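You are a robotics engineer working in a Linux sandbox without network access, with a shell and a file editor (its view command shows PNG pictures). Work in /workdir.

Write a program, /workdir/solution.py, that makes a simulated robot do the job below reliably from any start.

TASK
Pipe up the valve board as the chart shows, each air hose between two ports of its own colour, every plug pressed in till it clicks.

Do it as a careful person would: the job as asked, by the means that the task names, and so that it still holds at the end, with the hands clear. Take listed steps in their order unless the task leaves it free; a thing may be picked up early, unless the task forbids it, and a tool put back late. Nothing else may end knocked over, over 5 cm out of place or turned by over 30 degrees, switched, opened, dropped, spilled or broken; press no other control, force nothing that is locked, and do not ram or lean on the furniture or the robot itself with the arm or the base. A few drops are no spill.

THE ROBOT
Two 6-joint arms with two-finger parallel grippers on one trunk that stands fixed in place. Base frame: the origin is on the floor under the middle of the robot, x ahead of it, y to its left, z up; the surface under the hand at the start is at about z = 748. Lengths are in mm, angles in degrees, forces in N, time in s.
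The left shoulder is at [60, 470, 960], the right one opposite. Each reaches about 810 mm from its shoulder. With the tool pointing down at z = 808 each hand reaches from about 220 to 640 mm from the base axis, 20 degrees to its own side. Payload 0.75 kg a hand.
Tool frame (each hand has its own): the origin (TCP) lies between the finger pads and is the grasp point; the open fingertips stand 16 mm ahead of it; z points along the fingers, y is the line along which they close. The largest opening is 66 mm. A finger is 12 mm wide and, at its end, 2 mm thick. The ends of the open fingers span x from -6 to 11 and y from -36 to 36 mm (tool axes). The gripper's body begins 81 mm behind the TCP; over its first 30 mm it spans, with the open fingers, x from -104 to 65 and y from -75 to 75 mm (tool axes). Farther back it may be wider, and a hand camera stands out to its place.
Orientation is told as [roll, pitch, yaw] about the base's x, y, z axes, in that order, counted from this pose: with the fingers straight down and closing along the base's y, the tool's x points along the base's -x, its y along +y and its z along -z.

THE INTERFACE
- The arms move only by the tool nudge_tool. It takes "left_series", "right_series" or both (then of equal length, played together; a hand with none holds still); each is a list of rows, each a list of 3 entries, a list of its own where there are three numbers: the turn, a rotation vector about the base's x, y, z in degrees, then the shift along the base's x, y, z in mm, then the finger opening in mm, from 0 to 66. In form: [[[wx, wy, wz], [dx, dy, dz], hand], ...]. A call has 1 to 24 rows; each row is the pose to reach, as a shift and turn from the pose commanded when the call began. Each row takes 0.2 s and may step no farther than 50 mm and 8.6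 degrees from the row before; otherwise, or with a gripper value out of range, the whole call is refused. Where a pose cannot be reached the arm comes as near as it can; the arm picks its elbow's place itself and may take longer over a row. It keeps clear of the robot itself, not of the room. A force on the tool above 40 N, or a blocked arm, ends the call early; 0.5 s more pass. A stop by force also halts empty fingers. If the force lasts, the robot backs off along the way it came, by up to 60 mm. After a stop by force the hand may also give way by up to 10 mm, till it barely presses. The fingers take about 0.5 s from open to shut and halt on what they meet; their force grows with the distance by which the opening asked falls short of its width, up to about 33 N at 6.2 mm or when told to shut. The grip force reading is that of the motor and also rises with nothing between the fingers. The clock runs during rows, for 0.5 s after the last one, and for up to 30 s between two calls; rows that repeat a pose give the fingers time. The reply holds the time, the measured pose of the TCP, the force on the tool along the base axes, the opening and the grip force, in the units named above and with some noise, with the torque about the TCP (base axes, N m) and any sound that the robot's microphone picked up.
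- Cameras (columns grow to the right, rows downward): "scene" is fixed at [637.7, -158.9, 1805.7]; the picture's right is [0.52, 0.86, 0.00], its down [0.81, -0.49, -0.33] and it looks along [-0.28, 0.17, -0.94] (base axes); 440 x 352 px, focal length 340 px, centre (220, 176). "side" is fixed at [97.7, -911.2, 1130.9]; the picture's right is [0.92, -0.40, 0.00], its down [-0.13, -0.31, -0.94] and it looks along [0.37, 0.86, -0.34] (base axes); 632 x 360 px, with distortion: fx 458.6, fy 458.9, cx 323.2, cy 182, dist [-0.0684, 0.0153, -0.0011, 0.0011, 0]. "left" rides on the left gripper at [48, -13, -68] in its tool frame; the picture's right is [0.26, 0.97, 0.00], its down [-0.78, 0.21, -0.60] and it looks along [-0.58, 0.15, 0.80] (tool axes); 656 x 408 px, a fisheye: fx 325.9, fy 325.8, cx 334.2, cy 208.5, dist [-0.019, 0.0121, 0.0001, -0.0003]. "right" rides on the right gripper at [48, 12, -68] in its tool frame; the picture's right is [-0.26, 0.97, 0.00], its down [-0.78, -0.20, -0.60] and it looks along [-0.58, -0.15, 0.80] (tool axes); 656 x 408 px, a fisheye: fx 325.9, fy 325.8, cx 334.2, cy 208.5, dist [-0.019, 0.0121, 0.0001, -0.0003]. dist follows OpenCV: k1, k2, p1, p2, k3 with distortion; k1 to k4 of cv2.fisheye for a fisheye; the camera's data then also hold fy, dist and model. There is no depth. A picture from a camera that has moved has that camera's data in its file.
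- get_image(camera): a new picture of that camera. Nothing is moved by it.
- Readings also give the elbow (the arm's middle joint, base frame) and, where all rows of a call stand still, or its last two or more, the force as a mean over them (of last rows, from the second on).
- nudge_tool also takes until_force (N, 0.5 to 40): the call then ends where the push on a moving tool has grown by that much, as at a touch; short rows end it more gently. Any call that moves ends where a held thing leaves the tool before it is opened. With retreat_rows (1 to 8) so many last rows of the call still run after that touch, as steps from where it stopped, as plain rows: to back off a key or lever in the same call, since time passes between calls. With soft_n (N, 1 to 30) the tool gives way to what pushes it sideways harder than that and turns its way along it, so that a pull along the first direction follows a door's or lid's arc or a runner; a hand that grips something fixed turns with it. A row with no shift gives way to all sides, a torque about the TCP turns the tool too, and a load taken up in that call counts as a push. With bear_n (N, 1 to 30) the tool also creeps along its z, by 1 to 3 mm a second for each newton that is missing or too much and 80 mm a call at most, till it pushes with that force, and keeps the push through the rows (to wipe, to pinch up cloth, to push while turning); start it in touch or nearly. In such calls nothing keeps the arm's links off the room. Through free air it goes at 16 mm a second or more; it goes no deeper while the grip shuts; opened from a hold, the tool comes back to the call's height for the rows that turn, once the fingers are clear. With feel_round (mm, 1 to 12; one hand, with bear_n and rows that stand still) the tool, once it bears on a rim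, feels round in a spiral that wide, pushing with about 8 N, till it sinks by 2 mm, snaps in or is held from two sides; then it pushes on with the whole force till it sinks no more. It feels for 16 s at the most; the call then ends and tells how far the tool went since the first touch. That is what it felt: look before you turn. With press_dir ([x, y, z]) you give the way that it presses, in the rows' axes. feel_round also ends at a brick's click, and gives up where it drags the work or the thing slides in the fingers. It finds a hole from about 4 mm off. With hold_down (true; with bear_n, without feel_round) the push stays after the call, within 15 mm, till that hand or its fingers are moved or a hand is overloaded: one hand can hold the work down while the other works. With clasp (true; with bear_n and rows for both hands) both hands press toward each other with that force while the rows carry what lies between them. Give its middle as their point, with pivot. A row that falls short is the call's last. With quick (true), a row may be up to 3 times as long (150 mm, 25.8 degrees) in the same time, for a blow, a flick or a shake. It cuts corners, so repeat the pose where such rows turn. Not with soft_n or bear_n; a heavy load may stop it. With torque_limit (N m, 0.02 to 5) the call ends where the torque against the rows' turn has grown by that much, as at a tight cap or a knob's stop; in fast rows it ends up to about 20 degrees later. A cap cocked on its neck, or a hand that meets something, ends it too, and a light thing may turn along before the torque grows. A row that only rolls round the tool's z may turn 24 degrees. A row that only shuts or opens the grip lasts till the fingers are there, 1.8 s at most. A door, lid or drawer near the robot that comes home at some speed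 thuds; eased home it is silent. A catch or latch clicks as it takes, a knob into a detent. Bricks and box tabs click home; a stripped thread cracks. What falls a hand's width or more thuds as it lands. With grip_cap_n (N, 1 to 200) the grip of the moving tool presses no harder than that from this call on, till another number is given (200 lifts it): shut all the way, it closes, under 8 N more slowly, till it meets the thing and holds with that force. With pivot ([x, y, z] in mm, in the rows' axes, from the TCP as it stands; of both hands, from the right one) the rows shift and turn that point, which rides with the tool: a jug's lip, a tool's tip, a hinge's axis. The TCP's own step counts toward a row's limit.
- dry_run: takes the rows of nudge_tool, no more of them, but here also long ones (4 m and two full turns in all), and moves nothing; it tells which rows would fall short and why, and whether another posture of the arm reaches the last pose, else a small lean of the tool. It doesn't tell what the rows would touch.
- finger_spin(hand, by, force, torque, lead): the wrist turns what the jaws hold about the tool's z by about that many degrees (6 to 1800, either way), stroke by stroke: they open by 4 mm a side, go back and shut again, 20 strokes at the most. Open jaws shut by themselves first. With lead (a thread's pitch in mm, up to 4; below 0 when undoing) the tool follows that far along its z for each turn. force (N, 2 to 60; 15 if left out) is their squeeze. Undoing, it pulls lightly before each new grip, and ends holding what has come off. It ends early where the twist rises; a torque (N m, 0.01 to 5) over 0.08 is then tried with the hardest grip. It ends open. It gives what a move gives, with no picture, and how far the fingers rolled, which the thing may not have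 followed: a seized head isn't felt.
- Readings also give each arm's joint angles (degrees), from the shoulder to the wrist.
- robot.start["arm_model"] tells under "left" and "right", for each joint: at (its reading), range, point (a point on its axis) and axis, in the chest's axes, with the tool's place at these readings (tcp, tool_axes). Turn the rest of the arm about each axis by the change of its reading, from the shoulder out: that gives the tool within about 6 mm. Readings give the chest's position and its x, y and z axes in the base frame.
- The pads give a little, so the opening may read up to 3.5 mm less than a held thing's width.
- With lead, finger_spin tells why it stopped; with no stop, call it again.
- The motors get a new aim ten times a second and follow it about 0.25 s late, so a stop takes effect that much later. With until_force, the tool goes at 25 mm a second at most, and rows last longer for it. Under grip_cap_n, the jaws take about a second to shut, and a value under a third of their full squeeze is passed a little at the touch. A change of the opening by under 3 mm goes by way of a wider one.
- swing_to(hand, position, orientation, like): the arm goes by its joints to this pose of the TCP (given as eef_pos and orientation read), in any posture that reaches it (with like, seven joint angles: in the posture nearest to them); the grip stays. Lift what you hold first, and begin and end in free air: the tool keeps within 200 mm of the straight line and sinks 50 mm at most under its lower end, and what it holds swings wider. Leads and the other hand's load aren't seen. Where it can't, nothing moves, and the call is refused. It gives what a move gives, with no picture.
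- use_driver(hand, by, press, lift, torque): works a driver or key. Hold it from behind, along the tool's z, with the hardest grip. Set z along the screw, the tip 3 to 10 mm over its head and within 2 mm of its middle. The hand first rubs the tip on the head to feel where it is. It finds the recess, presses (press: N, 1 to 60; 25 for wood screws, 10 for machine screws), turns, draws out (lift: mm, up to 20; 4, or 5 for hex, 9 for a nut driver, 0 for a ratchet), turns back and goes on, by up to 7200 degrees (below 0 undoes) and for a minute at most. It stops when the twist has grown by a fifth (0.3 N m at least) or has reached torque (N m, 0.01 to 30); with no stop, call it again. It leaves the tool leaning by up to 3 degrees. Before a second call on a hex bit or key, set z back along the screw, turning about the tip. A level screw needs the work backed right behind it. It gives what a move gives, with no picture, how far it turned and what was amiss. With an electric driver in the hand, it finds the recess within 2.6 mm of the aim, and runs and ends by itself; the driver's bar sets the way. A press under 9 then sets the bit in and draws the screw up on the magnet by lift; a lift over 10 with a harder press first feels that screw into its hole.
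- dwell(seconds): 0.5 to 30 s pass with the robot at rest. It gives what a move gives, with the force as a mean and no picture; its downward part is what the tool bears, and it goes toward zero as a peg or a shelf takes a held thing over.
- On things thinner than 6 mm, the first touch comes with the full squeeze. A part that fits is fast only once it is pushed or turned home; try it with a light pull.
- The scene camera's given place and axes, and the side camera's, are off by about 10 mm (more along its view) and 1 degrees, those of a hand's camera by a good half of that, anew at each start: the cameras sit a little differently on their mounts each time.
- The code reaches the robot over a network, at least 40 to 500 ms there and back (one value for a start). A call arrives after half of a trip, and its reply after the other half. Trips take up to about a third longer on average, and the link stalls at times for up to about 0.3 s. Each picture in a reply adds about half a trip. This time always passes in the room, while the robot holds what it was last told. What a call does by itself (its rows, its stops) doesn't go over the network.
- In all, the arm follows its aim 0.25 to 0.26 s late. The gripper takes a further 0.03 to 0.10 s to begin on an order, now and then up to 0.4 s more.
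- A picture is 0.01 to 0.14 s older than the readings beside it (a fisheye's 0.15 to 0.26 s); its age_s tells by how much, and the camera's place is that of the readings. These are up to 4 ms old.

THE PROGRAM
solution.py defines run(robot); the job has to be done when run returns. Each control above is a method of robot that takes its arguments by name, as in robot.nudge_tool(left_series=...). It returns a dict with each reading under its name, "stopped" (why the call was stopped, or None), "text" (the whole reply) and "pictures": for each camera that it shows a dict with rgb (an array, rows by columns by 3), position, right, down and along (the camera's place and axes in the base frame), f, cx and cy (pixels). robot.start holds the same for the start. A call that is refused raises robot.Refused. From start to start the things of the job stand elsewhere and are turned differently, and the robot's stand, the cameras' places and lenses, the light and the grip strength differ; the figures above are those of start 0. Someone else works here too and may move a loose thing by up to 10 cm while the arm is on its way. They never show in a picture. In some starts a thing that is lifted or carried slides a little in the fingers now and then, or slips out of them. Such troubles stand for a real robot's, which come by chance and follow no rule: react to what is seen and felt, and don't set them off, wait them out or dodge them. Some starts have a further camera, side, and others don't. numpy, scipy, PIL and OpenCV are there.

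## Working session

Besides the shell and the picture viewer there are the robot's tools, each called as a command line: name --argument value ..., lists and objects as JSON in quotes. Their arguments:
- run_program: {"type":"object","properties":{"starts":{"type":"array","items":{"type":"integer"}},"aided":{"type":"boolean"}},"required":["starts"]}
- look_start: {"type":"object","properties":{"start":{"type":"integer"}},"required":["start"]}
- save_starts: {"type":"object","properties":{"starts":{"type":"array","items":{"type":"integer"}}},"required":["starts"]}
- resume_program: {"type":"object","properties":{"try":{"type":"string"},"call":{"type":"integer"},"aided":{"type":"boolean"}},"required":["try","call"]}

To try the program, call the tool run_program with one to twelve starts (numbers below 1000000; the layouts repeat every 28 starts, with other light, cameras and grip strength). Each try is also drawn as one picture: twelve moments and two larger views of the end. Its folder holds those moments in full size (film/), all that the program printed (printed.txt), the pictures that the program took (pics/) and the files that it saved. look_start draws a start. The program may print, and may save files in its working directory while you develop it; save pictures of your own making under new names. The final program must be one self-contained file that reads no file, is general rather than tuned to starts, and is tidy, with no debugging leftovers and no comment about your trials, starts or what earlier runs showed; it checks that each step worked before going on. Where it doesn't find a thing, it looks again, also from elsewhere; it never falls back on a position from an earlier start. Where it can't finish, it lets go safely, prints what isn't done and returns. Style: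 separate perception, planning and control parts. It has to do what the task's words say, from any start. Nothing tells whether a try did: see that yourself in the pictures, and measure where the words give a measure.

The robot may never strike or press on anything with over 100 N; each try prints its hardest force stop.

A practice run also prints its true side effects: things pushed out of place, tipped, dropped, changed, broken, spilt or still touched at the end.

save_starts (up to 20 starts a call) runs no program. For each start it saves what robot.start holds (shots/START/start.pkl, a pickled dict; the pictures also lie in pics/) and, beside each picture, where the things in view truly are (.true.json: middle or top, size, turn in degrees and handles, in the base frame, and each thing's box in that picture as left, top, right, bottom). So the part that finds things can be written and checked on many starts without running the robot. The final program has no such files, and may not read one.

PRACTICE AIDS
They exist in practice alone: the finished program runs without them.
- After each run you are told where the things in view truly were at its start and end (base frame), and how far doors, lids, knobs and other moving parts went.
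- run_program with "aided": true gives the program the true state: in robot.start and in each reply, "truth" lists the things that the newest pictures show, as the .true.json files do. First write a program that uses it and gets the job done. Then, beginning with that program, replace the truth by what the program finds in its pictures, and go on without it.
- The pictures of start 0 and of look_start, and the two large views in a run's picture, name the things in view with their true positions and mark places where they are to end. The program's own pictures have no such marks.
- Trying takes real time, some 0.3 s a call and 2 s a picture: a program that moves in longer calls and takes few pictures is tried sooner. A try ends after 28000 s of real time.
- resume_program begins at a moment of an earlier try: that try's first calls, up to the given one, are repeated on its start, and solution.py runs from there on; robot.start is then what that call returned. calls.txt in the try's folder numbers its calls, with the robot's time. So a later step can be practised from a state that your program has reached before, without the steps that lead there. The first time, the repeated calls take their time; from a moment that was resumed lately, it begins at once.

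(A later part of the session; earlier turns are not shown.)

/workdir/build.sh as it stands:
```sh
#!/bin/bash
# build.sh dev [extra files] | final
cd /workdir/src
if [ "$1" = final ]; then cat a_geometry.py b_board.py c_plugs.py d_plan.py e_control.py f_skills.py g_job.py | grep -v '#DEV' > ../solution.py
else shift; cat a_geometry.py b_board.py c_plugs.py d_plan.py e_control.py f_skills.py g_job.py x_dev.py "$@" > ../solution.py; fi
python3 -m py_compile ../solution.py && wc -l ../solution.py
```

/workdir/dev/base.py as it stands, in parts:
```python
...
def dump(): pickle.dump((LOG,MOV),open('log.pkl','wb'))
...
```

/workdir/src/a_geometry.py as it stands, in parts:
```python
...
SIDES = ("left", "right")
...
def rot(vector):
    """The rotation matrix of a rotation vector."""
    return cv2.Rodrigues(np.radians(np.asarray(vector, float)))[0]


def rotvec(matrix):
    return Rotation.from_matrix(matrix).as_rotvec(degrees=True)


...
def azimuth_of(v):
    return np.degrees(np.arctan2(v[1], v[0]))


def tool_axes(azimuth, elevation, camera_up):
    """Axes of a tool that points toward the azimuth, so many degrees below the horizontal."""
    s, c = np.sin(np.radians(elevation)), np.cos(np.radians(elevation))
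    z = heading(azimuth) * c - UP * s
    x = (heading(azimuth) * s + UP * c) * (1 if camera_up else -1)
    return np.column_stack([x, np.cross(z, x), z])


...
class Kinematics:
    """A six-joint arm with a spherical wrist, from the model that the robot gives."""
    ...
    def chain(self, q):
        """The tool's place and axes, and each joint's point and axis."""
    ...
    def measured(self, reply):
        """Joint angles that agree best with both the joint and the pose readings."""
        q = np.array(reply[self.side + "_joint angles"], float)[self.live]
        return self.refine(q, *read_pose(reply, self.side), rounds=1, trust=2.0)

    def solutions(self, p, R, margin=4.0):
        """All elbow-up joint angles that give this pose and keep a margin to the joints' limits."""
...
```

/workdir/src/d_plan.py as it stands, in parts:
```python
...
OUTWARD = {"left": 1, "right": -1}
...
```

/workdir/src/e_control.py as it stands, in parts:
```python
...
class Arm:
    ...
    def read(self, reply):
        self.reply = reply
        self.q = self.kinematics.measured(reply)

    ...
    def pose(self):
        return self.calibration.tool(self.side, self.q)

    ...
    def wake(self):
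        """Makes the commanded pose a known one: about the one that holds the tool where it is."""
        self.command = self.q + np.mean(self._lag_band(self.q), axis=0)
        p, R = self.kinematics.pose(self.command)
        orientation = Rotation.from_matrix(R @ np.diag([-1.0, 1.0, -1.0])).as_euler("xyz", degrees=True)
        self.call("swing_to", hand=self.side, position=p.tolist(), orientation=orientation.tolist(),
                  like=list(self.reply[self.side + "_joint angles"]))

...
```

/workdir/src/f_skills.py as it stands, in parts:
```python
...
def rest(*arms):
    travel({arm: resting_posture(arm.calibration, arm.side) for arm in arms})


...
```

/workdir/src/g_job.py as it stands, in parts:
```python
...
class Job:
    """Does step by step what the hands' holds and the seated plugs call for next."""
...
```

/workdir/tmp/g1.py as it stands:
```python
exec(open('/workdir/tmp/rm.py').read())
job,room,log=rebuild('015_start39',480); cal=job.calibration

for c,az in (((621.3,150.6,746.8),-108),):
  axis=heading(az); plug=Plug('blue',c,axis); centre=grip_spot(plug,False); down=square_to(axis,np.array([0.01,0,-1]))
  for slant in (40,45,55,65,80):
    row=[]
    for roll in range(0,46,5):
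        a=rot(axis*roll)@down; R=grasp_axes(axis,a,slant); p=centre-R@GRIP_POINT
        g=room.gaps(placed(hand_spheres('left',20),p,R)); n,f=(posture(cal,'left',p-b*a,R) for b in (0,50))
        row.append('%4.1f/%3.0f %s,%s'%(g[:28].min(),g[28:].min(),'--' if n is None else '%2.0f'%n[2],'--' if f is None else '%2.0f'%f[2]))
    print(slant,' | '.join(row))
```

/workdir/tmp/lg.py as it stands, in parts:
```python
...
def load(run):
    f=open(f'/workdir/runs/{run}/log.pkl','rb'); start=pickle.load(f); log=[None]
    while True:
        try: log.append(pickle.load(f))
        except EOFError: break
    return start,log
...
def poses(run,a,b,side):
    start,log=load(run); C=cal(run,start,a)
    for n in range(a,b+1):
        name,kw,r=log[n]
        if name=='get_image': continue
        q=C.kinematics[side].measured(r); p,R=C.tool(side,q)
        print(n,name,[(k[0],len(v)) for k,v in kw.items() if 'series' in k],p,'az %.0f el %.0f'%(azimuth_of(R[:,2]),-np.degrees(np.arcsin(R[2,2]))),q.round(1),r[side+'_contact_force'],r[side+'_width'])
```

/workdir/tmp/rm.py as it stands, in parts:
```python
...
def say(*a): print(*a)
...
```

```bash
cd /workdir; W=200 tmp/L 015_start41 505 530 'push\|reach miss'; echo; W=260 tmp/L 015_start53 525 545 'push\|reach miss'; cat > tmp/t1.py <<'E'
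exec(open('/workdir/tmp/lg.py').read())
poses('015_start41',518,527,'right'); print(); poses('015_start53',532,541,'right')
E
python3 tmp/t1.py
```

```text
[507 1051s] try -1.7 0.0 tip [0.65 0.28 -0.71]
[513 1058s] try -3.7 0.0 tip [-0.08 0.08 -1.53]
[518 1065s] TEXT ['heard: snap']
[525 1077s] TROUBLE something holds the right arm back

[527 1135s] try -1.7 0.0 tip [-0.05 0.82 -1.31]
[532 1141s] TEXT ['heard: snap']
[538 1149s] TEXT ['stopped in row 7 (right hand): the force on the tool passed its limit at 40 N (the readings are from after the stop); the commanded pose is now the measured one']
[540 1152s] TROUBLE stopped in row 7 (right hand): the force on the tool passed its limit at 40 N (the readings are from after the stop); the commanded pose is now the measured one
518 nudge_tool [('r', 2)] [ 322.47 -178.84  820.95] az 10 el 27 [  70.8   26.4  136.7 -106.    54.   161.9] [5.4, 1.4, 13.0] 12.3
519 nudge_tool [('r', 1)] [ 322.93 -178.79  820.49] az 10 el 27 [  70.8   26.6  136.7 -106.4   54.2  162.6] [-7.3, -2.5, 21.7] 12.3
520 nudge_tool [('r', 1)] [ 323.31 -178.86  821.22] az 10 el 28 [  70.6   26.3  136.7 -106.2   53.9  162.3] [-0.5, 5.2, -7.5] 12.3
521 nudge_tool [('r', 3)] [ 323.67 -179.46  820.81] az 10 el 28 [  70.5   26.3  136.7 -106.2   53.9  162.3] [1.4, 5.4, -4.7] 22.5
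522 nudge_tool [('r', 4)] [ 300.58 -183.22  826.26] az 9 el 27 [  75.2   24.7  138.7 -101.3   55.6  162.4] [2.9, 6.9, -9.2] 22.5
523 nudge_tool [('r', 4)] [ 283.88 -185.75  839.2 ] az 10 el 27 [ 78.6  21.3 140.6 -97.3  56.3 160.4] [2.4, 6.5, -10.3] 22.5
524 nudge_tool [('r', 21)] [ 336.35 -370.19 1018.02] az 39 el 69 [ 12.7 -24.  124.3  13.9  60.  -29.9] [1.9, 1.6, -4.8] 22.5
525 swing_to [] [ 336.42 -370.14 1018.49] az 39 el 69 [ 12.6 -24.1 124.3  14.   60.  -30. ] [3.6, 0.9, 0.7] 22.5

532 nudge_tool [('r', 2)] [ 322.55 -175.3   819.11] az 0 el 29 [ 73.9  28.8 130.3 -93.7  55.4 156.6] [-4.8, -1.9, 18.1] 12.5
533 nudge_tool [('r', 1)] [ 322.74 -175.29  818.84] az 0 el 28 [ 74.   29.  130.3 -94.1  55.9 157.6] [-3.1, 0.6, 22.1] 12.5
534 nudge_tool [('r', 1)] [ 322.52 -175.18  819.44] az 0 el 29 [ 74.   28.7 130.2 -93.6  55.4 156.5] [1.0, 1.4, -11.5] 12.5
535 nudge_tool [('r', 3)] [ 322.1  -175.32  820.53] az -0 el 29 [ 74.   28.4 130.2 -93.   55.3 156.1] [-0.8, 2.7, -8.8] 22.6
536 nudge_tool [('r', 4)] [ 297.11 -175.44  825.93] az 0 el 29 [ 78.6  26.9 131.8 -89.   57.1 156.4] [3.8, 8.1, -9.9] 22.6
537 nudge_tool [('r', 4)] [ 290.4  -175.25  831.64] az 0 el 29 [ 79.9  25.7 132.2 -87.4  57.6 155.9] [1.7, 8.3, -10.1] 22.6
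538 nudge_tool [('r', 21)] [ 340.36 -193.64  850.34] az -7 el 36 [ 68.5  20.2 128.  -79.6  50.9 128.4] [-0.5, 9.7, -5.7] 24.4
539 swing_to [] [ 338.79 -191.48  849.72] az -7 el 36 [ 68.8  20.2 128.  -79.6  50.6 128.2] [-1.0, 2.2, -3.8] 26.8
540 swing_to [] [ 338.77 -191.34  849.74] az -7 el 36 [ 68.8  20.2 128.  -79.7  50.6 128.2] [-0.6, 2.1, -4.7] 26.8
```

```bash
cd /workdir; python3 tmp/g1.py
```

```text
40 -0.1/-13 --,-- | -1.1/-13 --,-- | -2.0/-13 --,-- | -2.9/-13 --,-- | -3.7/-13 --,50 | -4.5/-14 --,58 | -5.2/-14 --,64 | -5.8/-14 --,69 | -6.4/-15 --,73 | -6.9/-15 --,77
45 -0.2/ -1 --,-- | -1.2/ -1 --,-- | -2.1/ -1 --,-- | -3.0/ -2 --,44 | -3.8/ -2 --,54 | -4.5/ -3 --,61 | -5.2/ -4 --,67 | -5.9/ -5 58,72 | -6.4/ -6 62,77 | -6.9/ -9 65,81
55 -0.2/ 23 --,-- | -1.2/ 22 --,-- | -2.1/ 22 --,-- | -3.0/ 21 --,49 | -3.8/ 20 --,58 | -4.6/ 18 55,66 | -5.3/ 16 61,72 | -5.9/ 14 66,78 | -6.5/  9 70,83 | -6.9/  1 73,87
65 -0.2/ 45 --,-- | -1.1/ 44 --,-- | -2.0/ 43 --,37 | -2.9/ 42 --,51 | -3.8/ 40 51,61 | -4.5/ 38 59,69 | -5.2/ 35 65,76 | -5.9/ 27 70,81 | -6.4/ 18 74,86 | -6.9/  9 78,91
80  0.2/ 65 --,-- | -0.8/ 62 --,-- | -1.7/ 60 --,33 | -2.6/ 56 41,49 | -3.4/ 52 52,60 | -4.2/ 48 60,69 | -4.9/ 43 66,76 | -5.6/ 37 72,82 | -6.1/ 28 --,-- | -6.6/ 18 --,--
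```

```bash
cd /workdir; cat > tmp/t1.py <<'E'
exec(open('/workdir/tmp/lg.py').read())
for run,ns in (('015_start41',(522,523)),('015_start53',(536,537,538))):
    start,log=load(run)
    for n in ns:
        name,kw,r=log[n]; print(n,[np.round(x[1],1).tolist() for x in kw['right_series']][:8]); print(r['text']); print([k for k in r if k not in ('text',)], r['stopped'])
print(start['arm_model']['right']['range'])
E
python3 tmp/t1.py | cut -c1-420
```

```text
522 [[-7.1, -0.1, 5.3], [-13.1, -1.2, 6.0], [-19.1, -2.3, 6.7], [-25.1, -3.4, 7.4]]
time_s: 1069.8
left_eef_pos: [294.8, 386.4, 1036.4]
left_orientation: [0.7, -19.0, -40.5]
left_contact_force: [2.7, -0.3, -0.6]
left_torque: [-0.03, -0.03, 0.02]
left_width: 22.5
left_finger_force: 0.0
left_joint angles: [13.3, -32.4, 0.0, 126.2, 8.5, 69.1, -29.0]
left_elbow: [-47.4, 493.1, 1247.8]
right_eef_pos: [300.2, -193.8, 821.6]
right_orientation: [2.3, -60.4, 3.9]
right_contact_force: [2.9, 6.9, -9.2]
right_torque: [-0.03, 0.28, 0.16]
right_width: 22.5
right_finger_force: 0.1
right_joint angles: [75.2, 24.6, 0.0, 138.7, -101.4, 55.6, 162.4]
right_elbow: [106.6, -295.4, 1210.1]
right joints allow a turn about the tool's z of: [10.0, -80.0]
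chest position: [0.1, 0.0, 960.0]
chest axes: [[1.0, 0.0, 0.0], [0.0, 1.0, 0.0], [0.0, 0.0, 1.0]]
['stopped', 'time_s', 'left_eef_pos', 'left_orientation', 'left_contact_force', 'left_torque', 'left_width', 'left_finger_force', 'left_joint angles', 'left_elbow', 'right_eef_pos', 'right_orientation', 'right_contact_force', 'right_torque', 'right_width', 'right_finger_force', 'right_joint angles', 'right_elbow', "right joints allow a turn about the tool's z of", 'chest position', 'chest axes', 'truth', 'pictures'] 
523 [[-13.1, -2.2, 9.7], [-26.6, -4.8, 18.1], [-40.1, -7.3, 26.4], [-53.6, -9.9, 34.8]]
time_s: 1071.1
left_eef_pos: [294.8, 386.4, 1036.5]
left_orientation: [0.7, -19.0, -40.5]
left_contact_force: [2.4, -1.4, 0.0]
left_torque: [0.0, -0.03, -0.03]
left_width: 22.5
left_finger_force: 0.1
left_joint angles: [13.3, -32.4, 0.0, 126.2, 8.5, 69.1, -29.0]
left_elbow: [-47.4, 493.1, 1247.8]
right_eef_pos: [283.4, -196.2, 834.4]
right_orientation: [2.3, -60.4, 4.3]
right_contact_force: [2.4, 6.5, -10.3]
right_torque: [0.03, 0.32, 0.15]
right_width: 22.5
right_finger_force: 0.0
right_joint angles: [78.6, 21.3, 0.0, 140.5, -97.4, 56.2, 160.4]
right_elbow: [94.6, -308.6, 1219.9]
right hand out of reach, approached as far as the arm can: row 2 (row 2: the arm would meet the robot's body; short by 11.0 mm and 0.0 degrees)
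right joints allow a turn about the tool's z of: [10.0, -30.0]
chest position: [0.1, 0.0, 960.0]
chest axes: [[1.0, 0.0, 0.0], [0.0, 1.0, 0.0], [0.0, 0.0, 1.0]]
['stopped', 'time_s', 'left_eef_pos', 'left_orientation', 'left_contact_force', 'left_torque', 'left_width', 'left_finger_force', 'left_joint angles', 'left_elbow', 'right_eef_pos', 'right_orientation', 'right_contact_force', 'right_torque', 'right_width', 'right_finger_force', 'right_joint angles', 'right_elbow', 'right hand out of reach, approached as far as the arm can', "right joints allow a turn about the tool's
536 [[-8.1, -2.8, 3.8], [-14.1, -2.9, 4.6], [-20.1, -3.1, 5.4], [-26.1, -3.2, 6.1]]
time_s: 1146.0
left_eef_pos: [295.4, 383.8, 1037.4]
left_orientation: [-1.0, -18.3, -38.5]
left_contact_force: [4.1, -0.9, -0.7]
left_torque: [-0.04, -0.04, 0.01]
left_width: 21.8
left_finger_force: 0.2
left_joint angles: [13.2, -31.4, 0.0, 125.3, 9.2, 70.2, -27.3]
left_elbow: [-43.5, 494.6, 1248.4]
right_eef_pos: [290.7, -175.3, 819.1]
right_orientation: [2.5, -59.3, -1.9]
right_contact_force: [3.8, 8.1, -9.9]
right_torque: [0.12, 0.3, 0.26]
right_width: 22.6
right_finger_force: 0.1
right_joint angles: [78.6, 26.9, 0.0, 131.8, -89.0, 57.1, 156.4]
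right_elbow: [96.9, -283.3, 1200.3]
right joints allow a turn about the tool's z of: [10.0, -30.0]
chest position: [-0.0, -0.0, 960.0]
chest axes: [[1.0, 0.0, 0.0], [0.0, 1.0, 0.0], [0.0, 0.0, 1.0]]
['stopped', 'time_s', 'left_eef_pos', 'left_orientation', 'left_contact_force', 'left_torque', 'left_width', 'left_finger_force', 'left_joint angles', 'left_elbow', 'right_eef_pos', 'right_orientation', 'right_contact_force', 'right_torque', 'right_width', 'right_finger_force', 'right_joint angles', 'right_elbow', "right joints allow a turn about the tool's z of", 'chest position', 'chest axes', 'truth', 'pictures'] 
537 [[-13.9, -0.5, 10.4], [-26.9, -0.7, 19.5], [-39.7, -0.9, 28.6], [-52.6, -1.1, 37.8]]
time_s: 1146.9
left_eef_pos: [295.4, 383.8, 1037.4]
left_orientation: [-1.0, -18.3, -38.5]
left_contact_force: [4.2, -0.3, 1.0]
left_torque: [-0.05, -0.07, 0.02]
left_width: 21.8
left_finger_force: 0.0
left_joint angles: [13.2, -31.4, 0.0, 125.3, 9.2, 70.2, -27.3]
left_elbow: [-43.5, 494.6, 1248.4]
right_eef_pos: [284.0, -175.0, 824.9]
right_orientation: [3.1, -59.3, -2.6]
right_contact_force: [1.7, 8.3, -10.1]
right_torque: [0.1, 0.31, 0.16]
right_width: 22.6
right_finger_force: 0.1
right_joint angles: [79.8, 25.7, 0.0, 132.2, -87.4, 57.6, 155.9]
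right_elbow: [92.5, -288.5, 1204.5]
right hand out of reach, approached as far as the arm can: row 1 (row 1: the arm would meet the robot's body; short by 8.0 mm and 0.0 degrees)
right joints allow a turn about the tool's z of: [20.0, -30.0]
chest position: [-0.0, -0.0, 960.0]
chest axes: [[1.0, 0.0, 0.0], [0.0, 1.0, 0.0], [0.0, 0.0, 1.0]]
['stopped', 'time_s', 'left_eef_pos', 'left_orientation', 'left_contact_force', 'left_torque', 'left_width', 'left_finger_force', 'left_joint angles', 'left_elbow', 'right_eef_pos', 'right_orientation', 'right_contact_force', 'right_torque', 'right_width', 'right_finger_force', 'right_joint angles', 'right_elbow', 'right hand out of reach, approached as far as the arm can', "right joints allow a turn about the tool's
538 [[22.7, 1.9, -7.9], [45.1, 1.6, -16.8], [45.9, -0.4, 18.3], [63.0, -18.7, 30.5], [75.1, -41.4, 38.8], [84.0, -63.7, 46.3], [90.0, -85.0, 53.1], [93.5, -104.9, 59.6]]
time_s: 1149.3
left_eef_pos: [295.3, 383.7, 1037.5]
left_orientation: [-1.0, -18.3, -38.5]
left_contact_force: [0.1, -0.5, 2.3]
left_torque: [0.12, 0.11, 0.0]
left_width: 21.8
left_finger_force: 0.1
left_joint angles: [13.3, -31.5, 0.0, 125.3, 9.2, 70.2, -27.3]
left_elbow: [-43.5, 494.6, 1248.4]
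right_eef_pos: [333.8, -190.6, 844.4]
right_orientation: [-13.6, -51.2, 11.4]
right_contact_force: [-0.5, 9.7, -5.7]
right_torque: [0.02, 0.0, -0.08]
right_width: 24.4
right_finger_force: 5.5
right_joint angles: [68.6, 20.2, 0.0, 128.0, -79.6, 50.9, 128.4]
right_elbow: [119.8, -322.8, 1219.8]
right joints allow a turn about the tool's z of: [40.0, -300.0]
chest position: [0.1, 0.1, 960.0]
chest axes: [[1.0, 0.0, -0.0001], [0.0, 1.0, -0.0001], [0.0001, 0.0001, 1.0]]
stops so far: 1, the hardest at 40 N
stopped in row 7 (right hand): the force on the tool passed its limit at 40 N (the readings are from after the stop); the commanded pose is now the measured one
['stopped', 'time_s', 'left_eef_pos', 'left_orientation', 'left_contact_force', 'left_torque', 'left_width', 'left_finger_force', 'left_joint angles', 'left_elbow', 'right_eef_pos', 'right_orientation', 'right_contact_force', 'right_torque', 'right_width', 'right_finger_force', 'right_joint angles', 'right_elbow', "right joints allow a turn about the tool's z of", 'chest position', 'chest axes', 'stops so far', 'stop
[[-175.0, 175.0], [-104.0, 70.0], [0.0, 0.0], [2.0, 178.0], [-175.0, 175.0], [-105.0, 126.0], [-175.0, 175.0]]
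```

```bash
cd /workdir; cat > tmp/t2.py <<'E'
exec(open('/workdir/tmp/lg.py').read())
import re
for d in sorted(glob.glob('/workdir/runs/0*')):
    run=os.path.basename(d)
    if not os.path.exists(d+'/log.pkl') or run<'006': continue
    try: start,log=load(run)
    except Exception as e: continue
    K={k:Kinematics(start,k) for k in SIDES}
    for n,x in enumerate(log):
        if not x: continue
        for l in x[2].get('text','').split('\n'):
            if 'out of reach' in l or 'short' in l:
                side=l.split()[0]
                if side not in SIDES: print(run,n,l[:200]); continue
                q=K[side].measured(x[2]); p,R,piv,_=K[side].chain(q)
                print(run,n,side,l[l.index(':')+1:][:110],'| p',p.round(),'wrist',piv[4].round(),'elbow',piv[2].round(),'az %.0f'%azimuth_of(R[:,2]), 'x',R[:,0].round(2))
E
python3 tmp/t2.py | cut -c1-300
```

```text
Traceback (most recent call last):
  File "/workdir/tmp/t2.py", line 8, in <module>
    K={k:Kinematics(start,k) for k in SIDES}
         ~~~~~~~~~~^^^^^^^^^
  File "a_geometry.py", line 146, in __init__
TypeError: tuple indices must be integers or slices, not str
```

```bash
cd /workdir; sed -i 's/^    K={k:Kinematics(start,k) for k in SIDES}/    if not isinstance(start,dict): continue\n    K={k:Kinematics(start,k) for k in SIDES}/' tmp/t2.py; python3 tmp/t2.py | cut -c1-300
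```

```text
010_start4 108 right  row 1 (row 1: the arm would meet the robot's body; short by 13.0 mm and 1.0 degrees) | p [ 282. -136.  819.] wrist [ 127. -169.  940.] elbow [  98. -298. 1210.] az 12 x [-0.6  -0.09 -0.79]
011_start0 625 right  row 1 (row 1: the arm would meet the robot's body; short by 4.0 mm and 0.0 degrees) | p [ 306. -127.  799.] wrist [ 147. -168.  913.] elbow [ 115. -277. 1191.] az 14 x [-0.57 -0.06 -0.82]
011_start0 627 right  row 1 (row 1: the arm would meet the robot's body; short by 3.0 mm and 0.0 degrees) | p [ 307. -126.  798.] wrist [ 148. -168.  912.] elbow [ 116. -276. 1190.] az 15 x [-0.57 -0.06 -0.82]
011_start0 630 right  row 1 (row 1: the arm would meet the robot's body; short by 5.0 mm and 1.0 degrees) | p [ 307. -126.  798.] wrist [ 148. -169.  911.] elbow [ 117. -276. 1190.] az 15 x [-0.57 -0.06 -0.82]
011_start0 634 right  row 1 (row 1: the arm would meet the robot's body; short by 4.0 mm and 1.0 degrees) | p [ 307. -125.  798.] wrist [ 148. -170.  911.] elbow [ 117. -276. 1189.] az 16 x [-0.57 -0.06 -0.82]
013_start7 377 left  row 1 (row 1: the arm can't take that pose from this posture; short by 0.0 mm and 3.0 degrees) | p [ 414. -159.  825.] wrist [290. -51. 938.] elbow [ 178.  203. 1052.] az -41 x [-0.43  0.37 -0.82]
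014_start14 155 right  row 3 (row 3: the arm would meet the robot's body; short by 4.0 mm and 1.0 degrees) | p [332. -47. 842.] wrist [ 148. -115.  878.] elbow [ 117. -237. 1150.] az 20 x [-0.16 -0.08 -0.98]
014_start14 172 right  row 1 (row 1: the arm would meet the robot's body; short by 5.0 mm and 1.0 degrees) | p [333. -50. 840.] wrist [ 149. -117.  878.] elbow [ 118. -238. 1151.] az 20 x [-0.17 -0.11 -0.98]
014_start14 220 right  row 1 (row 1: the arm would meet the robot's body; short by 10.0 mm and 1.0 degrees) | p [332.  53. 834.] wrist [161. -45. 868.] elbow [ 121. -213. 1114.] az 30 x [-0.14 -0.1  -0.99]
014_start14 221 right  row 1 (row 1: the arm would meet the robot's body; short by 6.0 mm and 1.0 degrees) | p [332.  53. 834.] wrist [162. -45. 868.] elbow [ 121. -213. 1114.] az 30 x [-0.14 -0.1  -0.99]
014_start14 222 right  row 1 (row 1: the arm would meet the robot's body; short by 8.0 mm and 1.0 degrees) | p [332.  53. 834.] wrist [162. -45. 868.] elbow [ 121. -213. 1114.] az 30 x [-0.14 -0.1  -0.99]
014_start14 235 right  row 1 (row 1: the arm would meet the robot's body; short by 10.0 mm and 1.0 degrees) | p [332.  53. 834.] wrist [162. -45. 868.] elbow [ 121. -213. 1114.] az 30 x [-0.14 -0.1  -0.98]
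014_start14 236 right  row 1 (row 1: the arm would meet the robot's body; short by 7.0 mm and 1.0 degrees) | p [332.  53. 834.] wrist [162. -45. 868.] elbow [ 121. -213. 1114.] az 30 x [-0.14 -0.1  -0.98]
014_start14 237 right  row 1 (row 1: the arm would meet the robot's body; short by 6.0 mm and 1.0 degrees) | p [332.  53. 834.] wrist [162. -45. 868.] elbow [ 121. -213. 1114.] az 30 x [-0.14 -0.1  -0.98]
014_start15 182 right  row 1 (row 1: the arm would meet the robot's body; short by 7.0 mm and 1.0 degrees) | p [324. -43. 825.] wrist [ 146. -111.  886.] elbow [ 115. -241. 1155.] az 21 x [-0.27 -0.14 -0.95]
014_start15 183 right  row 1 (row 1: the arm would meet the robot's body; short by 5.0 mm and 1.0 degrees) | p [324. -43. 825.] wrist [ 146. -111.  886.] elbow [ 115. -241. 1155.] az 21 x [-0.27 -0.14 -0.95]
014_start15 272 right  row 1 (row 1: the arm would meet the robot's body; short by 7.0 mm and 1.0 degrees) | p [322.  57. 828.] wrist [158. -43. 882.] elbow [ 118. -217. 1122.] az 31 x [-0.22 -0.16 -0.96]
014_start3 147 right  row 1 (row 1: the arm would meet the robot's body; short by 6.0 mm and 1.0 degrees) | p [339. -61. 826.] wrist [ 155. -117.  879.] elbow [ 122. -239. 1151.] az 17 x [-0.25 -0.08 -0.96]
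014_start3 148 right  row 1 (row 1: the arm would meet the robot's body; short by 5.0 mm and 1.0 degrees) | p [339. -61. 826.] wrist [ 155. -117.  879.] elbow [ 122. -239. 1151.] az 17 x [-0.25 -0.08 -0.96]
014_start3 152 right  row 1 (row 1: the arm would meet the robot's body; short by 3.0 mm and 0.0 degrees) | p [339. -61. 826.] wrist [ 155. -117.  879.] elbow [ 122. -239. 1151.] az 17 x [-0.25 -0.08 -0.96]
014_start3 153 right  row 1 (row 1: the arm would meet the robot's body; short by 3.0 mm and 0.0 degrees) | p [339. -61. 826.] wrist [ 155. -117.  879.] elbow [ 122. -239. 1151.] az 17 x [-0.25 -0.08 -0.96]
014_start3 166 right  row 1 (row 1: the arm would meet the robot's body; short by 10.0 mm and 2.0 degrees) | p [340. -62. 832.] wrist [ 154. -117.  878.] elbow [ 122. -239. 1150.] az 17 x [-0.22 -0.06 -0.97]
014_start3 167 right  row 1 (row 1: the arm would meet the robot's body; short by 5.0 mm and 1.0 degrees) | p [340. -62. 832.] wrist [ 154. -117.  878.] elbow [ 122. -239. 1150.] az 17 x [-0.22 -0.06 -0.97]
014_start3 168 right  row 1 (row 1: the arm would meet the robot's body; short by 4.0 mm and 1.0 degrees) | p [340. -61. 832.] wrist [ 154. -117.  878.] elbow [ 122. -239. 1150.] az 17 x [-0.22 -0.06 -0.97]
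014_start3 218 right  row 1 (row 1: the arm would meet the robot's body; short by 5.0 mm and 1.0 degrees) | p [341.  40. 829.] wrist [166. -48. 868.] elbow [ 124. -214. 1114.] az 27 x [-0.17 -0.09 -0.98]
014_start3 219 right  row 1 (row 1: the arm would meet the robot's body; short by 8.0 mm and 1.0 degrees) | p [341.  41. 829.] wrist [166. -48. 868.] elbow [ 124. -214. 1114.] az 27 x [-0.17 -0.09 -0.98]
014_start3 220 right  row 1 (row 1: the arm would meet the robot's body; short by 9.0 mm and 1.0 degrees) | p [341.  41. 829.] wrist [166. -47. 868.] elbow [ 124. -214. 1114.] az 27 x [-0.17 -0.09 -0.98]
015_start41 523 right  row 2 (row 2: the arm would meet the robot's body; short by 11.0 mm and 0.0 degrees) | p [ 283. -196.  834.] wrist [ 111. -217.  933.] elbow [  93. -309. 1218.] az 7 x [-0.49 -0.04 -0.87]
015_start53 537 right  row 1 (row 1: the arm would meet the robot's body; short by 8.0 mm and 0.0 degrees) | p [ 284. -175.  825.] wrist [ 112. -178.  927.] elbow [  92. -289. 1205.] az 1 x [-0.51  0.02 -0.86]
```

```bash
cd /workdir; cp -r src old/src_015; cat > src/x_body.py <<'E'
def main(robot):
    job=Job(robot); rng=np.random.default_rng(0); out=[]
    t0=time.time()
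    for arm in job.arms.values(): arm.wake()
    for side in ('right','left'):
        arm=job.arms[side]; o=OUTWARD[side]; K=arm.kinematics
        rest(arm.other); rest(arm)
        p0,R0=K.pose(arm.command); n=0
        while n<(260 if side=='right' else 100):
            az=-o*rng.uniform(-50,100); el=rng.choice([rng.uniform(5,45),rng.uniform(20,40),rng.uniform(40,90)]); up=rng.random()<0.25
            R=tool_axes(az,el,up)@rot([0,0,rng.uniform(-15,15)])
            w=np.array([280,o*rng.uniform(-100,420),rng.uniform(830,1150) if rng.random()<.4 else rng.uniform(850,980)])
            d=np.linalg.norm(K.tcp-K.pivots[4]); p=w+d*R[:,2]
            if p[2]<745: continue
            qs=[next((q for q in K.solutions(p-[b,0,0],R) if q[4]>14),None) for b in (0,60,120,180,240)]
            if any(q is None for q in qs[:4]) or max(np.abs(a-b).max() for a,b in zip(qs[:3],qs[1:4]))>45: continue
            back=240 if qs[4] is not None and np.abs(qs[4]-qs[3]).max()<45 else 180
            path=[K.pose(q) for q in np.linspace(arm.command,qs[0],9)[1:]]+[(p-[b,0,0],R) for b in np.linspace(0,back,17)[1:]]
            rows=[[rotvec(Rk@R0.T).tolist(),(pk-p0).tolist(),66] for pk,Rk in path]
            try: r=robot.r.dry_run(**{side+'_series':rows})
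            except robot.Refused as e: say('refused',e); continue
            n+=1; out.append((side,p,R,back,qs[0],r['text']))
            if n<4: say(r['text'])
        pickle.dump(out,open('body.pkl','wb'))
E
./build.sh dev x_body.py
```

```text
2416 ../solution.py
```

run_program --starts '[0]' --aided true

```text
start 0: the program ran to its end; ended at 69 s after 366 calls; force stops 0; side effects: none; picture: runs/016_start0/film.png
truly, at the start (base frame, mm): red air hose middle [346.0, 304.0, 746.0]; red hose plug middle [255.0, 225.0, 746.0], turned -39.0 degrees; red hose plug middle [292.0, 197.0, 746.0], turned -37.0 degrees; blue air hose middle [413.0, 336.0, 745.0]; blue hose plug middle [384.0, 223.0, 747.0], turned -10.0 degrees; blue hose plug middle [423.0, 215.0, 746.0], turned -5.0 degrees; yellow air hose middle [347.0, -436.0, 744.0]; yellow hose plug middle [295.0, -327.0, 746.0], turned 16.0 degrees; yellow hose plug middle [330.0, -320.0, 746.0], turned 19.0 degrees; blue air hose middle [409.0, -410.0, 745.0]; blue hose plug middle [398.0, -293.0, 746.0], turned -4.0 degrees; blue hose plug middle [413.0, -292.0, 746.0], turned 6.0 degrees; yellow air hose middle [496.0, 311.0, 744.0]; yellow hose plug middle [457.0, 197.0, 746.0], turned -8.0 degrees; yellow hose plug middle [502.0, 191.0, 746.0], turned -8.0 degrees; blue air hose middle [612.0, 321.0, 744.0]
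truly, at the end (base frame, mm): red air hose middle [346.0, 304.0, 746.0]; red hose plug middle [255.0, 225.0, 746.0], turned -39.0 degrees; red hose plug middle [292.0, 197.0, 746.0], turned -37.0 degrees; blue air hose middle [413.0, 336.0, 745.0]; blue hose plug middle [384.0, 223.0, 747.0], turned -10.0 degrees; blue hose plug middle [423.0, 215.0, 746.0], turned -5.0 degrees; yellow air hose middle [347.0, -436.0, 744.0]; yellow hose plug middle [295.0, -327.0, 746.0], turned 16.0 degrees; yellow hose plug middle [330.0, -320.0, 746.0], turned 19.0 degrees; blue air hose middle [409.0, -410.0, 745.0]; blue hose plug middle [398.0, -293.0, 746.0], turned -4.0 degrees; blue hose plug middle [413.0, -292.0, 746.0], turned 6.0 degrees; yellow air hose middle [496.0, 311.0, 744.0]; yellow hose plug middle [457.0, 197.0, 746.0], turned -8.0 degrees; yellow hose plug middle [502.0, 191.0, 746.0], turned -8.0 degrees; blue air hose middle [612.0, 321.0, 744.0]
```

```bash
cd /workdir; head -c 2500 runs/016_start0/log.txt; python3 - <<'E'
import pickle,collections,re
o=pickle.load(open('/workdir/runs/016_start0/body.pkl','rb')); print(len(o))
c=collections.Counter(re.sub(r'[-0-9.]+','N',x[5])[:200] for x in o)
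for k,v in c.most_common(12): print(v,repr(k))
E
```

```text
[4 7s] every row is in reach
[4 7s] every row is in reach
[4 7s] every row is in reach
[6 52s] left hand would fall short: row 8, 9, 10, 11, 12, 13, 14, 15, 16, 17, 18, 19, 20, 21, 22, 23, 24 (row 8: joint 4 at its end (1 is at the shoulder); short by 6.0 mm and 14.0 degrees; no clear posture reaches the last pose from here)
[6 52s] left hand would fall short: row 12, 13, 14, 15, 16, 17, 18, 19, 20, 21, 22, 23, 24 (row 12: the arm would meet the robot's body; short by 12.0 mm and 0.0 degrees; no clear posture reaches the last pose from here)
[6 52s] every row is in reach
[6 52s] END cpu 8
360
137 'every row is in reach'
28 "right hand would fall short: row N, N, N, N, N, N, N, N, N (row N: the arm would meet the robot's body; short by N mm and N degrees; no clear posture reaches the last pose from here)"
17 "right hand would fall short: row N, N, N, N, N, N, N, N (row N: the arm would meet the robot's body; short by N mm and N degrees; no clear posture reaches the last pose from here)"
14 "right hand would fall short: row N, N, N, N, N, N, N, N, N, N, N, N (row N: the arm would meet the robot's body; short by N mm and N degrees; no clear posture reaches the last pose from here)"
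13 "right hand would fall short: row N, N, N, N, N, N, N, N, N, N (row N: the arm would meet the robot's body; short by N mm and N degrees; no clear posture reaches the last pose from here)"
13 "right hand would fall short: row N, N, N, N, N, N, N (row N: the arm would meet the robot's body; short by N mm and N degrees; no clear posture reaches the last pose from here)"
9 "right hand would fall short: row N, N, N, N, N, N, N, N, N, N, N, N, N, N (row N: the arm would meet the robot's body; short by N mm and N degrees; no clear posture reaches the last pose from here)"
8 "right hand would fall short: row N, N, N, N, N, N, N, N (row N: the arm would meet the robot's body; short by N mm and N degrees; no clear posture reaches the last pose from here; it does with the too"
8 "right hand would fall short: row N, N, N, N, N, N, N, N, N, N, N, N, N (row N: the arm would meet the robot's body; short by N mm and N degrees; no clear posture reaches the last pose from here)"
8 "right hand would fall short: row N, N, N, N, N, N, N, N, N (row N: the arm would meet the robot's body; short by N mm and N degrees; no clear posture reaches the last pose from here; it does with the "
7 "right hand would fall short: row N, N, N, N, N, N, N, N, N, N, N (row N: the arm would meet the robot's body; short by N mm and N degrees; no clear posture reaches the last pose from here)"
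7 "left hand would fall short: row N, N, N, N, N, N, N, N (row N: the arm would meet the robot's body; short by N mm and N degrees; no clear posture reaches the last pose from here)"
```

```bash
cd /workdir; cat > tmp/body.py <<'E'
exec(open('/workdir/tmp/lg.py').read())
import re
start,log=load('016_start0'); K={k:Kinematics(start,k) for k in SIDES}
o=pickle.load(open('/workdir/runs/016_start0/body.pkl','rb'))
hit=[];free=[]
for side,p,R,back,q0,text in o:
    m=re.search(r"\(row (\d+): the arm would meet the robot's body; short by ([0-9.]+) mm",text)
    sol=lambda b: next((q for q in K[side].solutions(p-[b,0,0],R,0) if q[4]>10),None)
    if m and int(m[1])>9:
        b=(int(m[1])-8)*back/16-float(m[2]); hit.append((side,sol(b)))
    elif 'every' in text: free.append((side,sol(back)))
def feats(side,q):
    p,R,piv,h=K[side].chain(q); s=np.array([1,OUTWARD[side],1]); return p*s,piv[4]*s,piv[2]*s,R,h
if __name__=='__main__':
    print(len(hit),len(free), K['right'].pivots.round(), np.linalg.norm(K['right'].tcp-K['right'].pivots[4]))
    for side,q in sorted(hit,key=lambda x:feats(*x)[1][1])[::2]:
        p,w,e,R,h=feats(side,q); print(side[0],'w',w.round(),'e',e.round(),'p',p.round(),'q',q.round()[2:])
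E
python3 tmp/body.py | sed 's/  */ /g; s/\. / /g'
```

```text
213 137 [[ 60 -470 912.]
 [ 60 -470 960.]
 [ 120 -470 1260.]
 [ 120 -470 1460.]
 [ 120 -470 1560.]
 [ 120 -470 1665.]] 199.7166681652945
l w [175 -72 983.] e [ 117 201 1094.] p [ 250 -144 812.] q [ 59 -25 44 47.]
r w [160 -69 967.] e [ 110 199 1093.] p [302 42 882.] q [ 62 -55 102 -44.]
l w [142 -61 913.] e [ 103 189 1074.] p [283 -92 775.] q [ 66 -57 54 101.]
r w [ 84 -54 995.] e [ 72 215 1128.] p [195 31 853.] q [ 71 -35 92 -37.]
r w [114 -40 943.] e [ 88 207 1113.] p [265 31 834.] q [ 76 -52 85 137.]
r w [124 -37 940.] e [ 93 207 1112.] p [285 -37 823.] q [ 76 -62 65 110.]
l w [ 77 -37 959.] e [ 69 213 1126.] p [ 219 -119 844.] q [ 78 -71 47 100.]
l w [ 65 -34 966.] e [ 63 216 1131.] p [ 162 -165 850.] q [ 79 -76 29 111.]
l w [127 -31 951.] e [ 94 213 1122.] p [305 55 924.] q [ 78 -73 100 -47.]
r w [ 46 -27 980.] e [ 53 225 1143.] p [187 -69 844.] q [ 81 -57 58 117.]
r w [153 -27 951.] e [ 108 215 1123.] p [ 275 -117 822.] q [ 78 -68 34 95.]
r w [184 -22 861.] e [ 130 191 1065.] p [ 316 -156 793.] q [ 74 -123 34 125.]
r w [168 -17 983.] e [ 113 230 1143.] p [230 10 795.] q [ 80 -22 63 100.]
r w [173 -14 929.] e [ 120 214 1116.] p [276 -28 759.] q [ 81 -42 47 82.]
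r w [197 -10 860.] e [ 138 196 1071.] p [ 292 -181 822.] q [ 77 -158 35 151.]
r w [166 -6 894.] e [ 119 206 1102.] p [313 -83 783.] q [ 83 -88 39 121.]
r w [111 -3 920.] e [ 88 214 1126.] p [285 -11 823.] q [ 87 -73 64 123.]
r w [175 -2 920.] e [ 122 216 1119.] p [338 -73 828.] q [ 84 -91 45 -45.]
r w [167 4 947.] e [ 115 228 1139.] p [327 81 855.] q [ 87 -61 82 -45.]
l w [255 6 931.] e [ 163 226 1113.] p [316 55 747.] q [ 79 -25 62 -69.]
r w [213 8 952.] e [ 138 233 1137.] p [231 -5 754.] q [ 84 -5 47 -128.]
r w [193 9 921.] e [ 132 221 1123.] p [282 -79 765.] q [ 86 -56 22 81.]
r w [187 12 860.] e [ 134 201 1086.] p [340 -95 788.] q [ 85 -117 42 -34.]
r w [138 14 942.] e [ 101 231 1146.] p [271 -99 844.] q [ 92 -100 35 123.]
r w [221 17 961.] e [ 142 240 1145.] p [242 29 763.] q [86 -9 53 93.]
r w [177 26 918.] e [ 124 227 1134.] p [340 16 804.] q [ 92 -75 54 -64.]
r w [136 28 912.] e [ 102 224 1136.] p [263 158 829.] q [ 95 -47 93 142.]
r w [220 34 906.] e [ 149 227 1124.] p [341 31 747.] q [ 90 -56 43 -75.]
r w [162 38 873.] e [ 121 212 1113.] p [354 5 827.] q [ 94 -101 66 158.]
r w [159 39 915.] e [ 115 230 1142.] p [291 135 799.] q [ 97 -50 77 146.]
r w [147 40 940.] e [ 106 242 1159.] p [280 41 792.] q [ 98 -57 51 124.]
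r w [ 83 42 969.] e [ 71 257 1179.] p [200 -63 847.] q [101 -85 34 120.]
r w [230 45 954.] e [ 147 251 1155.] p [242 47 755.] q [93 -5 47 87.]
l w [184 47 877.] e [ 134 218 1118.] p [296 -71 760.] q [ 96 -122 26 147.]
r w [178 51 934.] e [ 123 245 1157.] p [341 50 818.] q [ 99 -75 54 -56.]
r w [165 53 896.] e [ 121 227 1136.] p [324 53 775.] q [100 -75 53 144.]
r w [146 55 965.] e [ 103 261 1179.] p [280 86 820.] q [102 -53 60 116.]
r w [151 58 930.] e [ 110 245 1161.] p [262 -81 838.] q [ 103 -129 30 141.]
r w [ 88 61 968.] e [ 74 265 1187.] p [220 5 829.] q [106 -69 43 122.]
r w [168 63 906.] e [ 122 236 1147.] p [293 162 785.] q [102 -50 73 146.]
r w [168 70 876.] e [ 126 225 1130.] p [332 174 828.] q [103 -68 87 163.]
r w [228 71 925.] e [ 152 251 1153.] p [ 224 -107 834.] q [ 100 131 29 -133.]
l w [161 80 877.] e [ 123 227 1136.] p [349 122 825.] q [106 -84 76 -19.]
r w [168 83 886.] e [ 126 233 1142.] p [327 160 792.] q [106 -66 71 157.]
r w [191 85 922.] e [ 134 254 1164.] p [293 188 785.] q [107 -44 69 157.]
r w [146 87 978.] e [ 102 284 1199.] p [240 57 804.] q [110 -47 36 99.]
r w [ 97 92 923.] e [ 81 254 1175.] p [276 22 870.] q [ 113 -105 63 152.]
r w [ 61 93 960.] e [ 60 277 1197.] p [200 -7 857.] q [114 -96 44 120.]
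l w [232 94 995.] e [ 140 295 1198.] p [239 57 799.] q [105 4 37 -27.]
r w [174 98 923.] e [ 125 259 1171.] p [340 52 822.] q [111 -98 47 -30.]
r w [153 102 886.] e [ 118 238 1151.] p [324 31 812.] q [ 112 -113 54 162.]
r w [250 104 946.] e [ 160 276 1175.] p [258 63 751.] q [105 7 29 -31.]
r w [160 104 907.] e [ 120 251 1165.] p [300 4 805.] q [ 113 -120 39 139.]
r w [159 106 888.] e [ 122 241 1153.] p [334 41 817.] q [ 112 -112 55 -17.]
r w [190 110 933.] e [ 132 270 1180.] p [324 188 807.] q [113 -58 64 -30.]
r w [172 117 885.] e [ 132 244 1154.] p [331 92 767.] q [114 -95 46 157.]
r w [168 122 952.] e [ 117 286 1198.] p [313 251 905.] q [117 -62 92 -43.]
r w [165 125 908.] e [ 124 260 1173.] p [277 175 751.] q [117 -55 49 145.]
l w [186 133 955.] e [ 126 294 1201.] p [341 94 835.] q [118 -93 41 -42.]
r w [210 135 928.] e [ 145 279 1183.] p [341 88 785.] q [116 -94 30 -40.]
r w [162 139 942.] e [ 116 287 1199.] p [257 223 788.] q [121 -43 59 135.]
l w [184 140 960.] e [ 124 300 1207.] p [340 205 854.] q [120 -69 65 -51.]
r w [210 141 956.] e [ 138 299 1201.] p [261 190 769.] q [118 -28 46 133.]
r w [161 143 909.] e [ 123 267 1180.] p [288 37 797.] q [ 122 -131 36 158.]
r w [115 147 939.] e [ 91 287 1203.] p [281 190 838.] q [125 -70 66 143.]
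r w [207 152 964.] e [ 134 309 1209.] p [215 -7 845.] q [ 121 131 23 -139.]
l w [138 157 925.] e [ 107 281 1196.] p [283 210 798.] q [127 -66 57 158.]
l w [ 102 168 1004.] e [ 77 350 1241.] p [209 199 838.] q [130 -44 53 137.]
r w [191 172 856.] e [ 158 247 1144.] p [390 181 835.] q [ 122 -109 79 157.]
r w [251 177 954.] e [ 160 316 1205.] p [309 200 765.] q [121 -33 34 -66.]
l w [158 182 886.] e [ 131 262 1174.] p [334 243 814.] q [129 -84 70 -6.]
r w [173 185 946.] e [ 123 311 1214.] p [276 157 777.] q [130 -78 26 136.]
l w [106 187 914.] e [ 91 280 1198.] p [277 253 835.] q [134 -71 72 157.]
r w [221 187 960.] e [ 143 324 1216.] p [247 170 763.] q [126 -10 24 31.]
r w [136 195 908.] e [ 112 281 1195.] p [284 123 795.] q [ 134 -120 45 169.]
r w [168 201 936.] e [ 124 309 1212.] p [339 230 838.] q [134 -88 58 -36.]
r w [212 203 959.] e [ 139 331 1221.] p [331 299 830.] q [130 -61 60 -48.]
r w [176 206 865.] e [ 153 258 1160.] p [356 234 783.] q [ 131 -100 63 160.]
r w [109 210 920.] e [ 93 294 1208.] p [279 279 841.] q [139 -73 71 152.]
r w [150 213 888.] e [ 130 271 1182.] p [319 293 819.] q [136 -80 71 166.]
r w [149 216 953.] e [ 109 331 1228.] p [276 133 823.] q [ 138 -122 33 147.]
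r w [105 218 919.] e [ 91 295 1209.] p [285 241 835.] q [141 -86 65 155.]
r w [162 222 926.] e [ 127 308 1211.] p [334 171 837.] q [ 138 -120 53 -16.]
l w [168 227 903.] e [ 140 291 1195.] p [296 217 750.] q [ 138 -102 35 148.]
r w [165 229 903.] e [ 138 291 1195.] p [296 135 786.] q [ 139 -143 43 164.]
r w [150 239 960.] e [ 108 348 1236.] p [281 267 811.] q [143 -74 43 135.]
r w [203 245 961.] e [ 135 353 1233.] p [182 60 889.] q [139 131 51 17.]
r w [105 250 932.] e [ 91 318 1224.] p [283 216 848.] q [ 147 -106 61 159.]
r w [162 262 875.] e [ 156 275 1175.] p [336 342 819.] q [143 -91 74 -5.]
l w [126 264 902.] e [ 118 290 1201.] p [277 352 805.] q [148 -75 62 162.]
l w [197 275 944.] e [ 144 351 1229.] p [253 295 753.] q [145 -53 21 134.]
r w [268 278 854.] e [ 236 308 1151.] p [245 104 760.] q [131 121 57 12.]
l w [151 282 928.] e [ 128 330 1223.] p [261 384 797.] q [150 -65 52 153.]
r w [153 287 948.] e [ 118 356 1238.] p [333 322 868.] q [151 -99 63 -6.]
l w [208 295 900.] e [ 184 323 1198.] p [340 303 751.] q [ 145 -119 38 -1.]
r w [ 98 307 938.] e [ 90 341 1236.] p [281 333 861.] q [159 -92 67 159.]
l w [ 89 322 1039.] e [ 50 519 1262.] p [227 447 967.] q [159 -53 93 148.]
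r w [109 325 931.] e [ 106 335 1231.] p [277 409 863.] q [161 -81 70 169.]
l w [ 202 327 1038.] e [ 65 465 1266.] p [205 325 838.] q [149 -0 39 19.]
r w [139 332 947.] e [ 117 370 1244.] p [277 406 823.] q [161 -85 52 167.]
r w [166 337 950.] e [ 130 382 1244.] p [264 394 785.] q [159 -83 34 152.]
r w [125 349 949.] e [ 109 378 1248.] p [275 421 839.] q [165 -88 56 159.]
l w [167 354 892.] e [ 198 321 1189.] p [336 387 791.] q [ 158 -126 65 16.]
l w [ 66 359 1058.] e [ 53 599 1237.] p [ 79 326 862.] q [163 -5 44 35.]
r w [251 364 950.] e [ 174 407 1237.] p [330 386 768.] q [149 -93 17 -54.]
r w [176 384 880.] e [ 239 337 1170.] p [350 475 846.] q [ 160 -117 87 1.]
r w [ 117 395 1031.] e [ -11 564 1242.] p [239 487 902.] q [169 -59 63 120.]
```

```bash
cd /workdir; python3 - <<'E'
from PIL import Image
a=Image.open('start0/pics/000_scene.png').resize((880,704)); b=Image.open('start0/pics/000_side.png').resize((1236,704))
o=Image.new('RGB',(2116,704)); o.paste(a,(0,0)); o.paste(b,(880,0)); o.resize((1587,528)).save('tmp/o.png')
E
```

```text
(no output)
```

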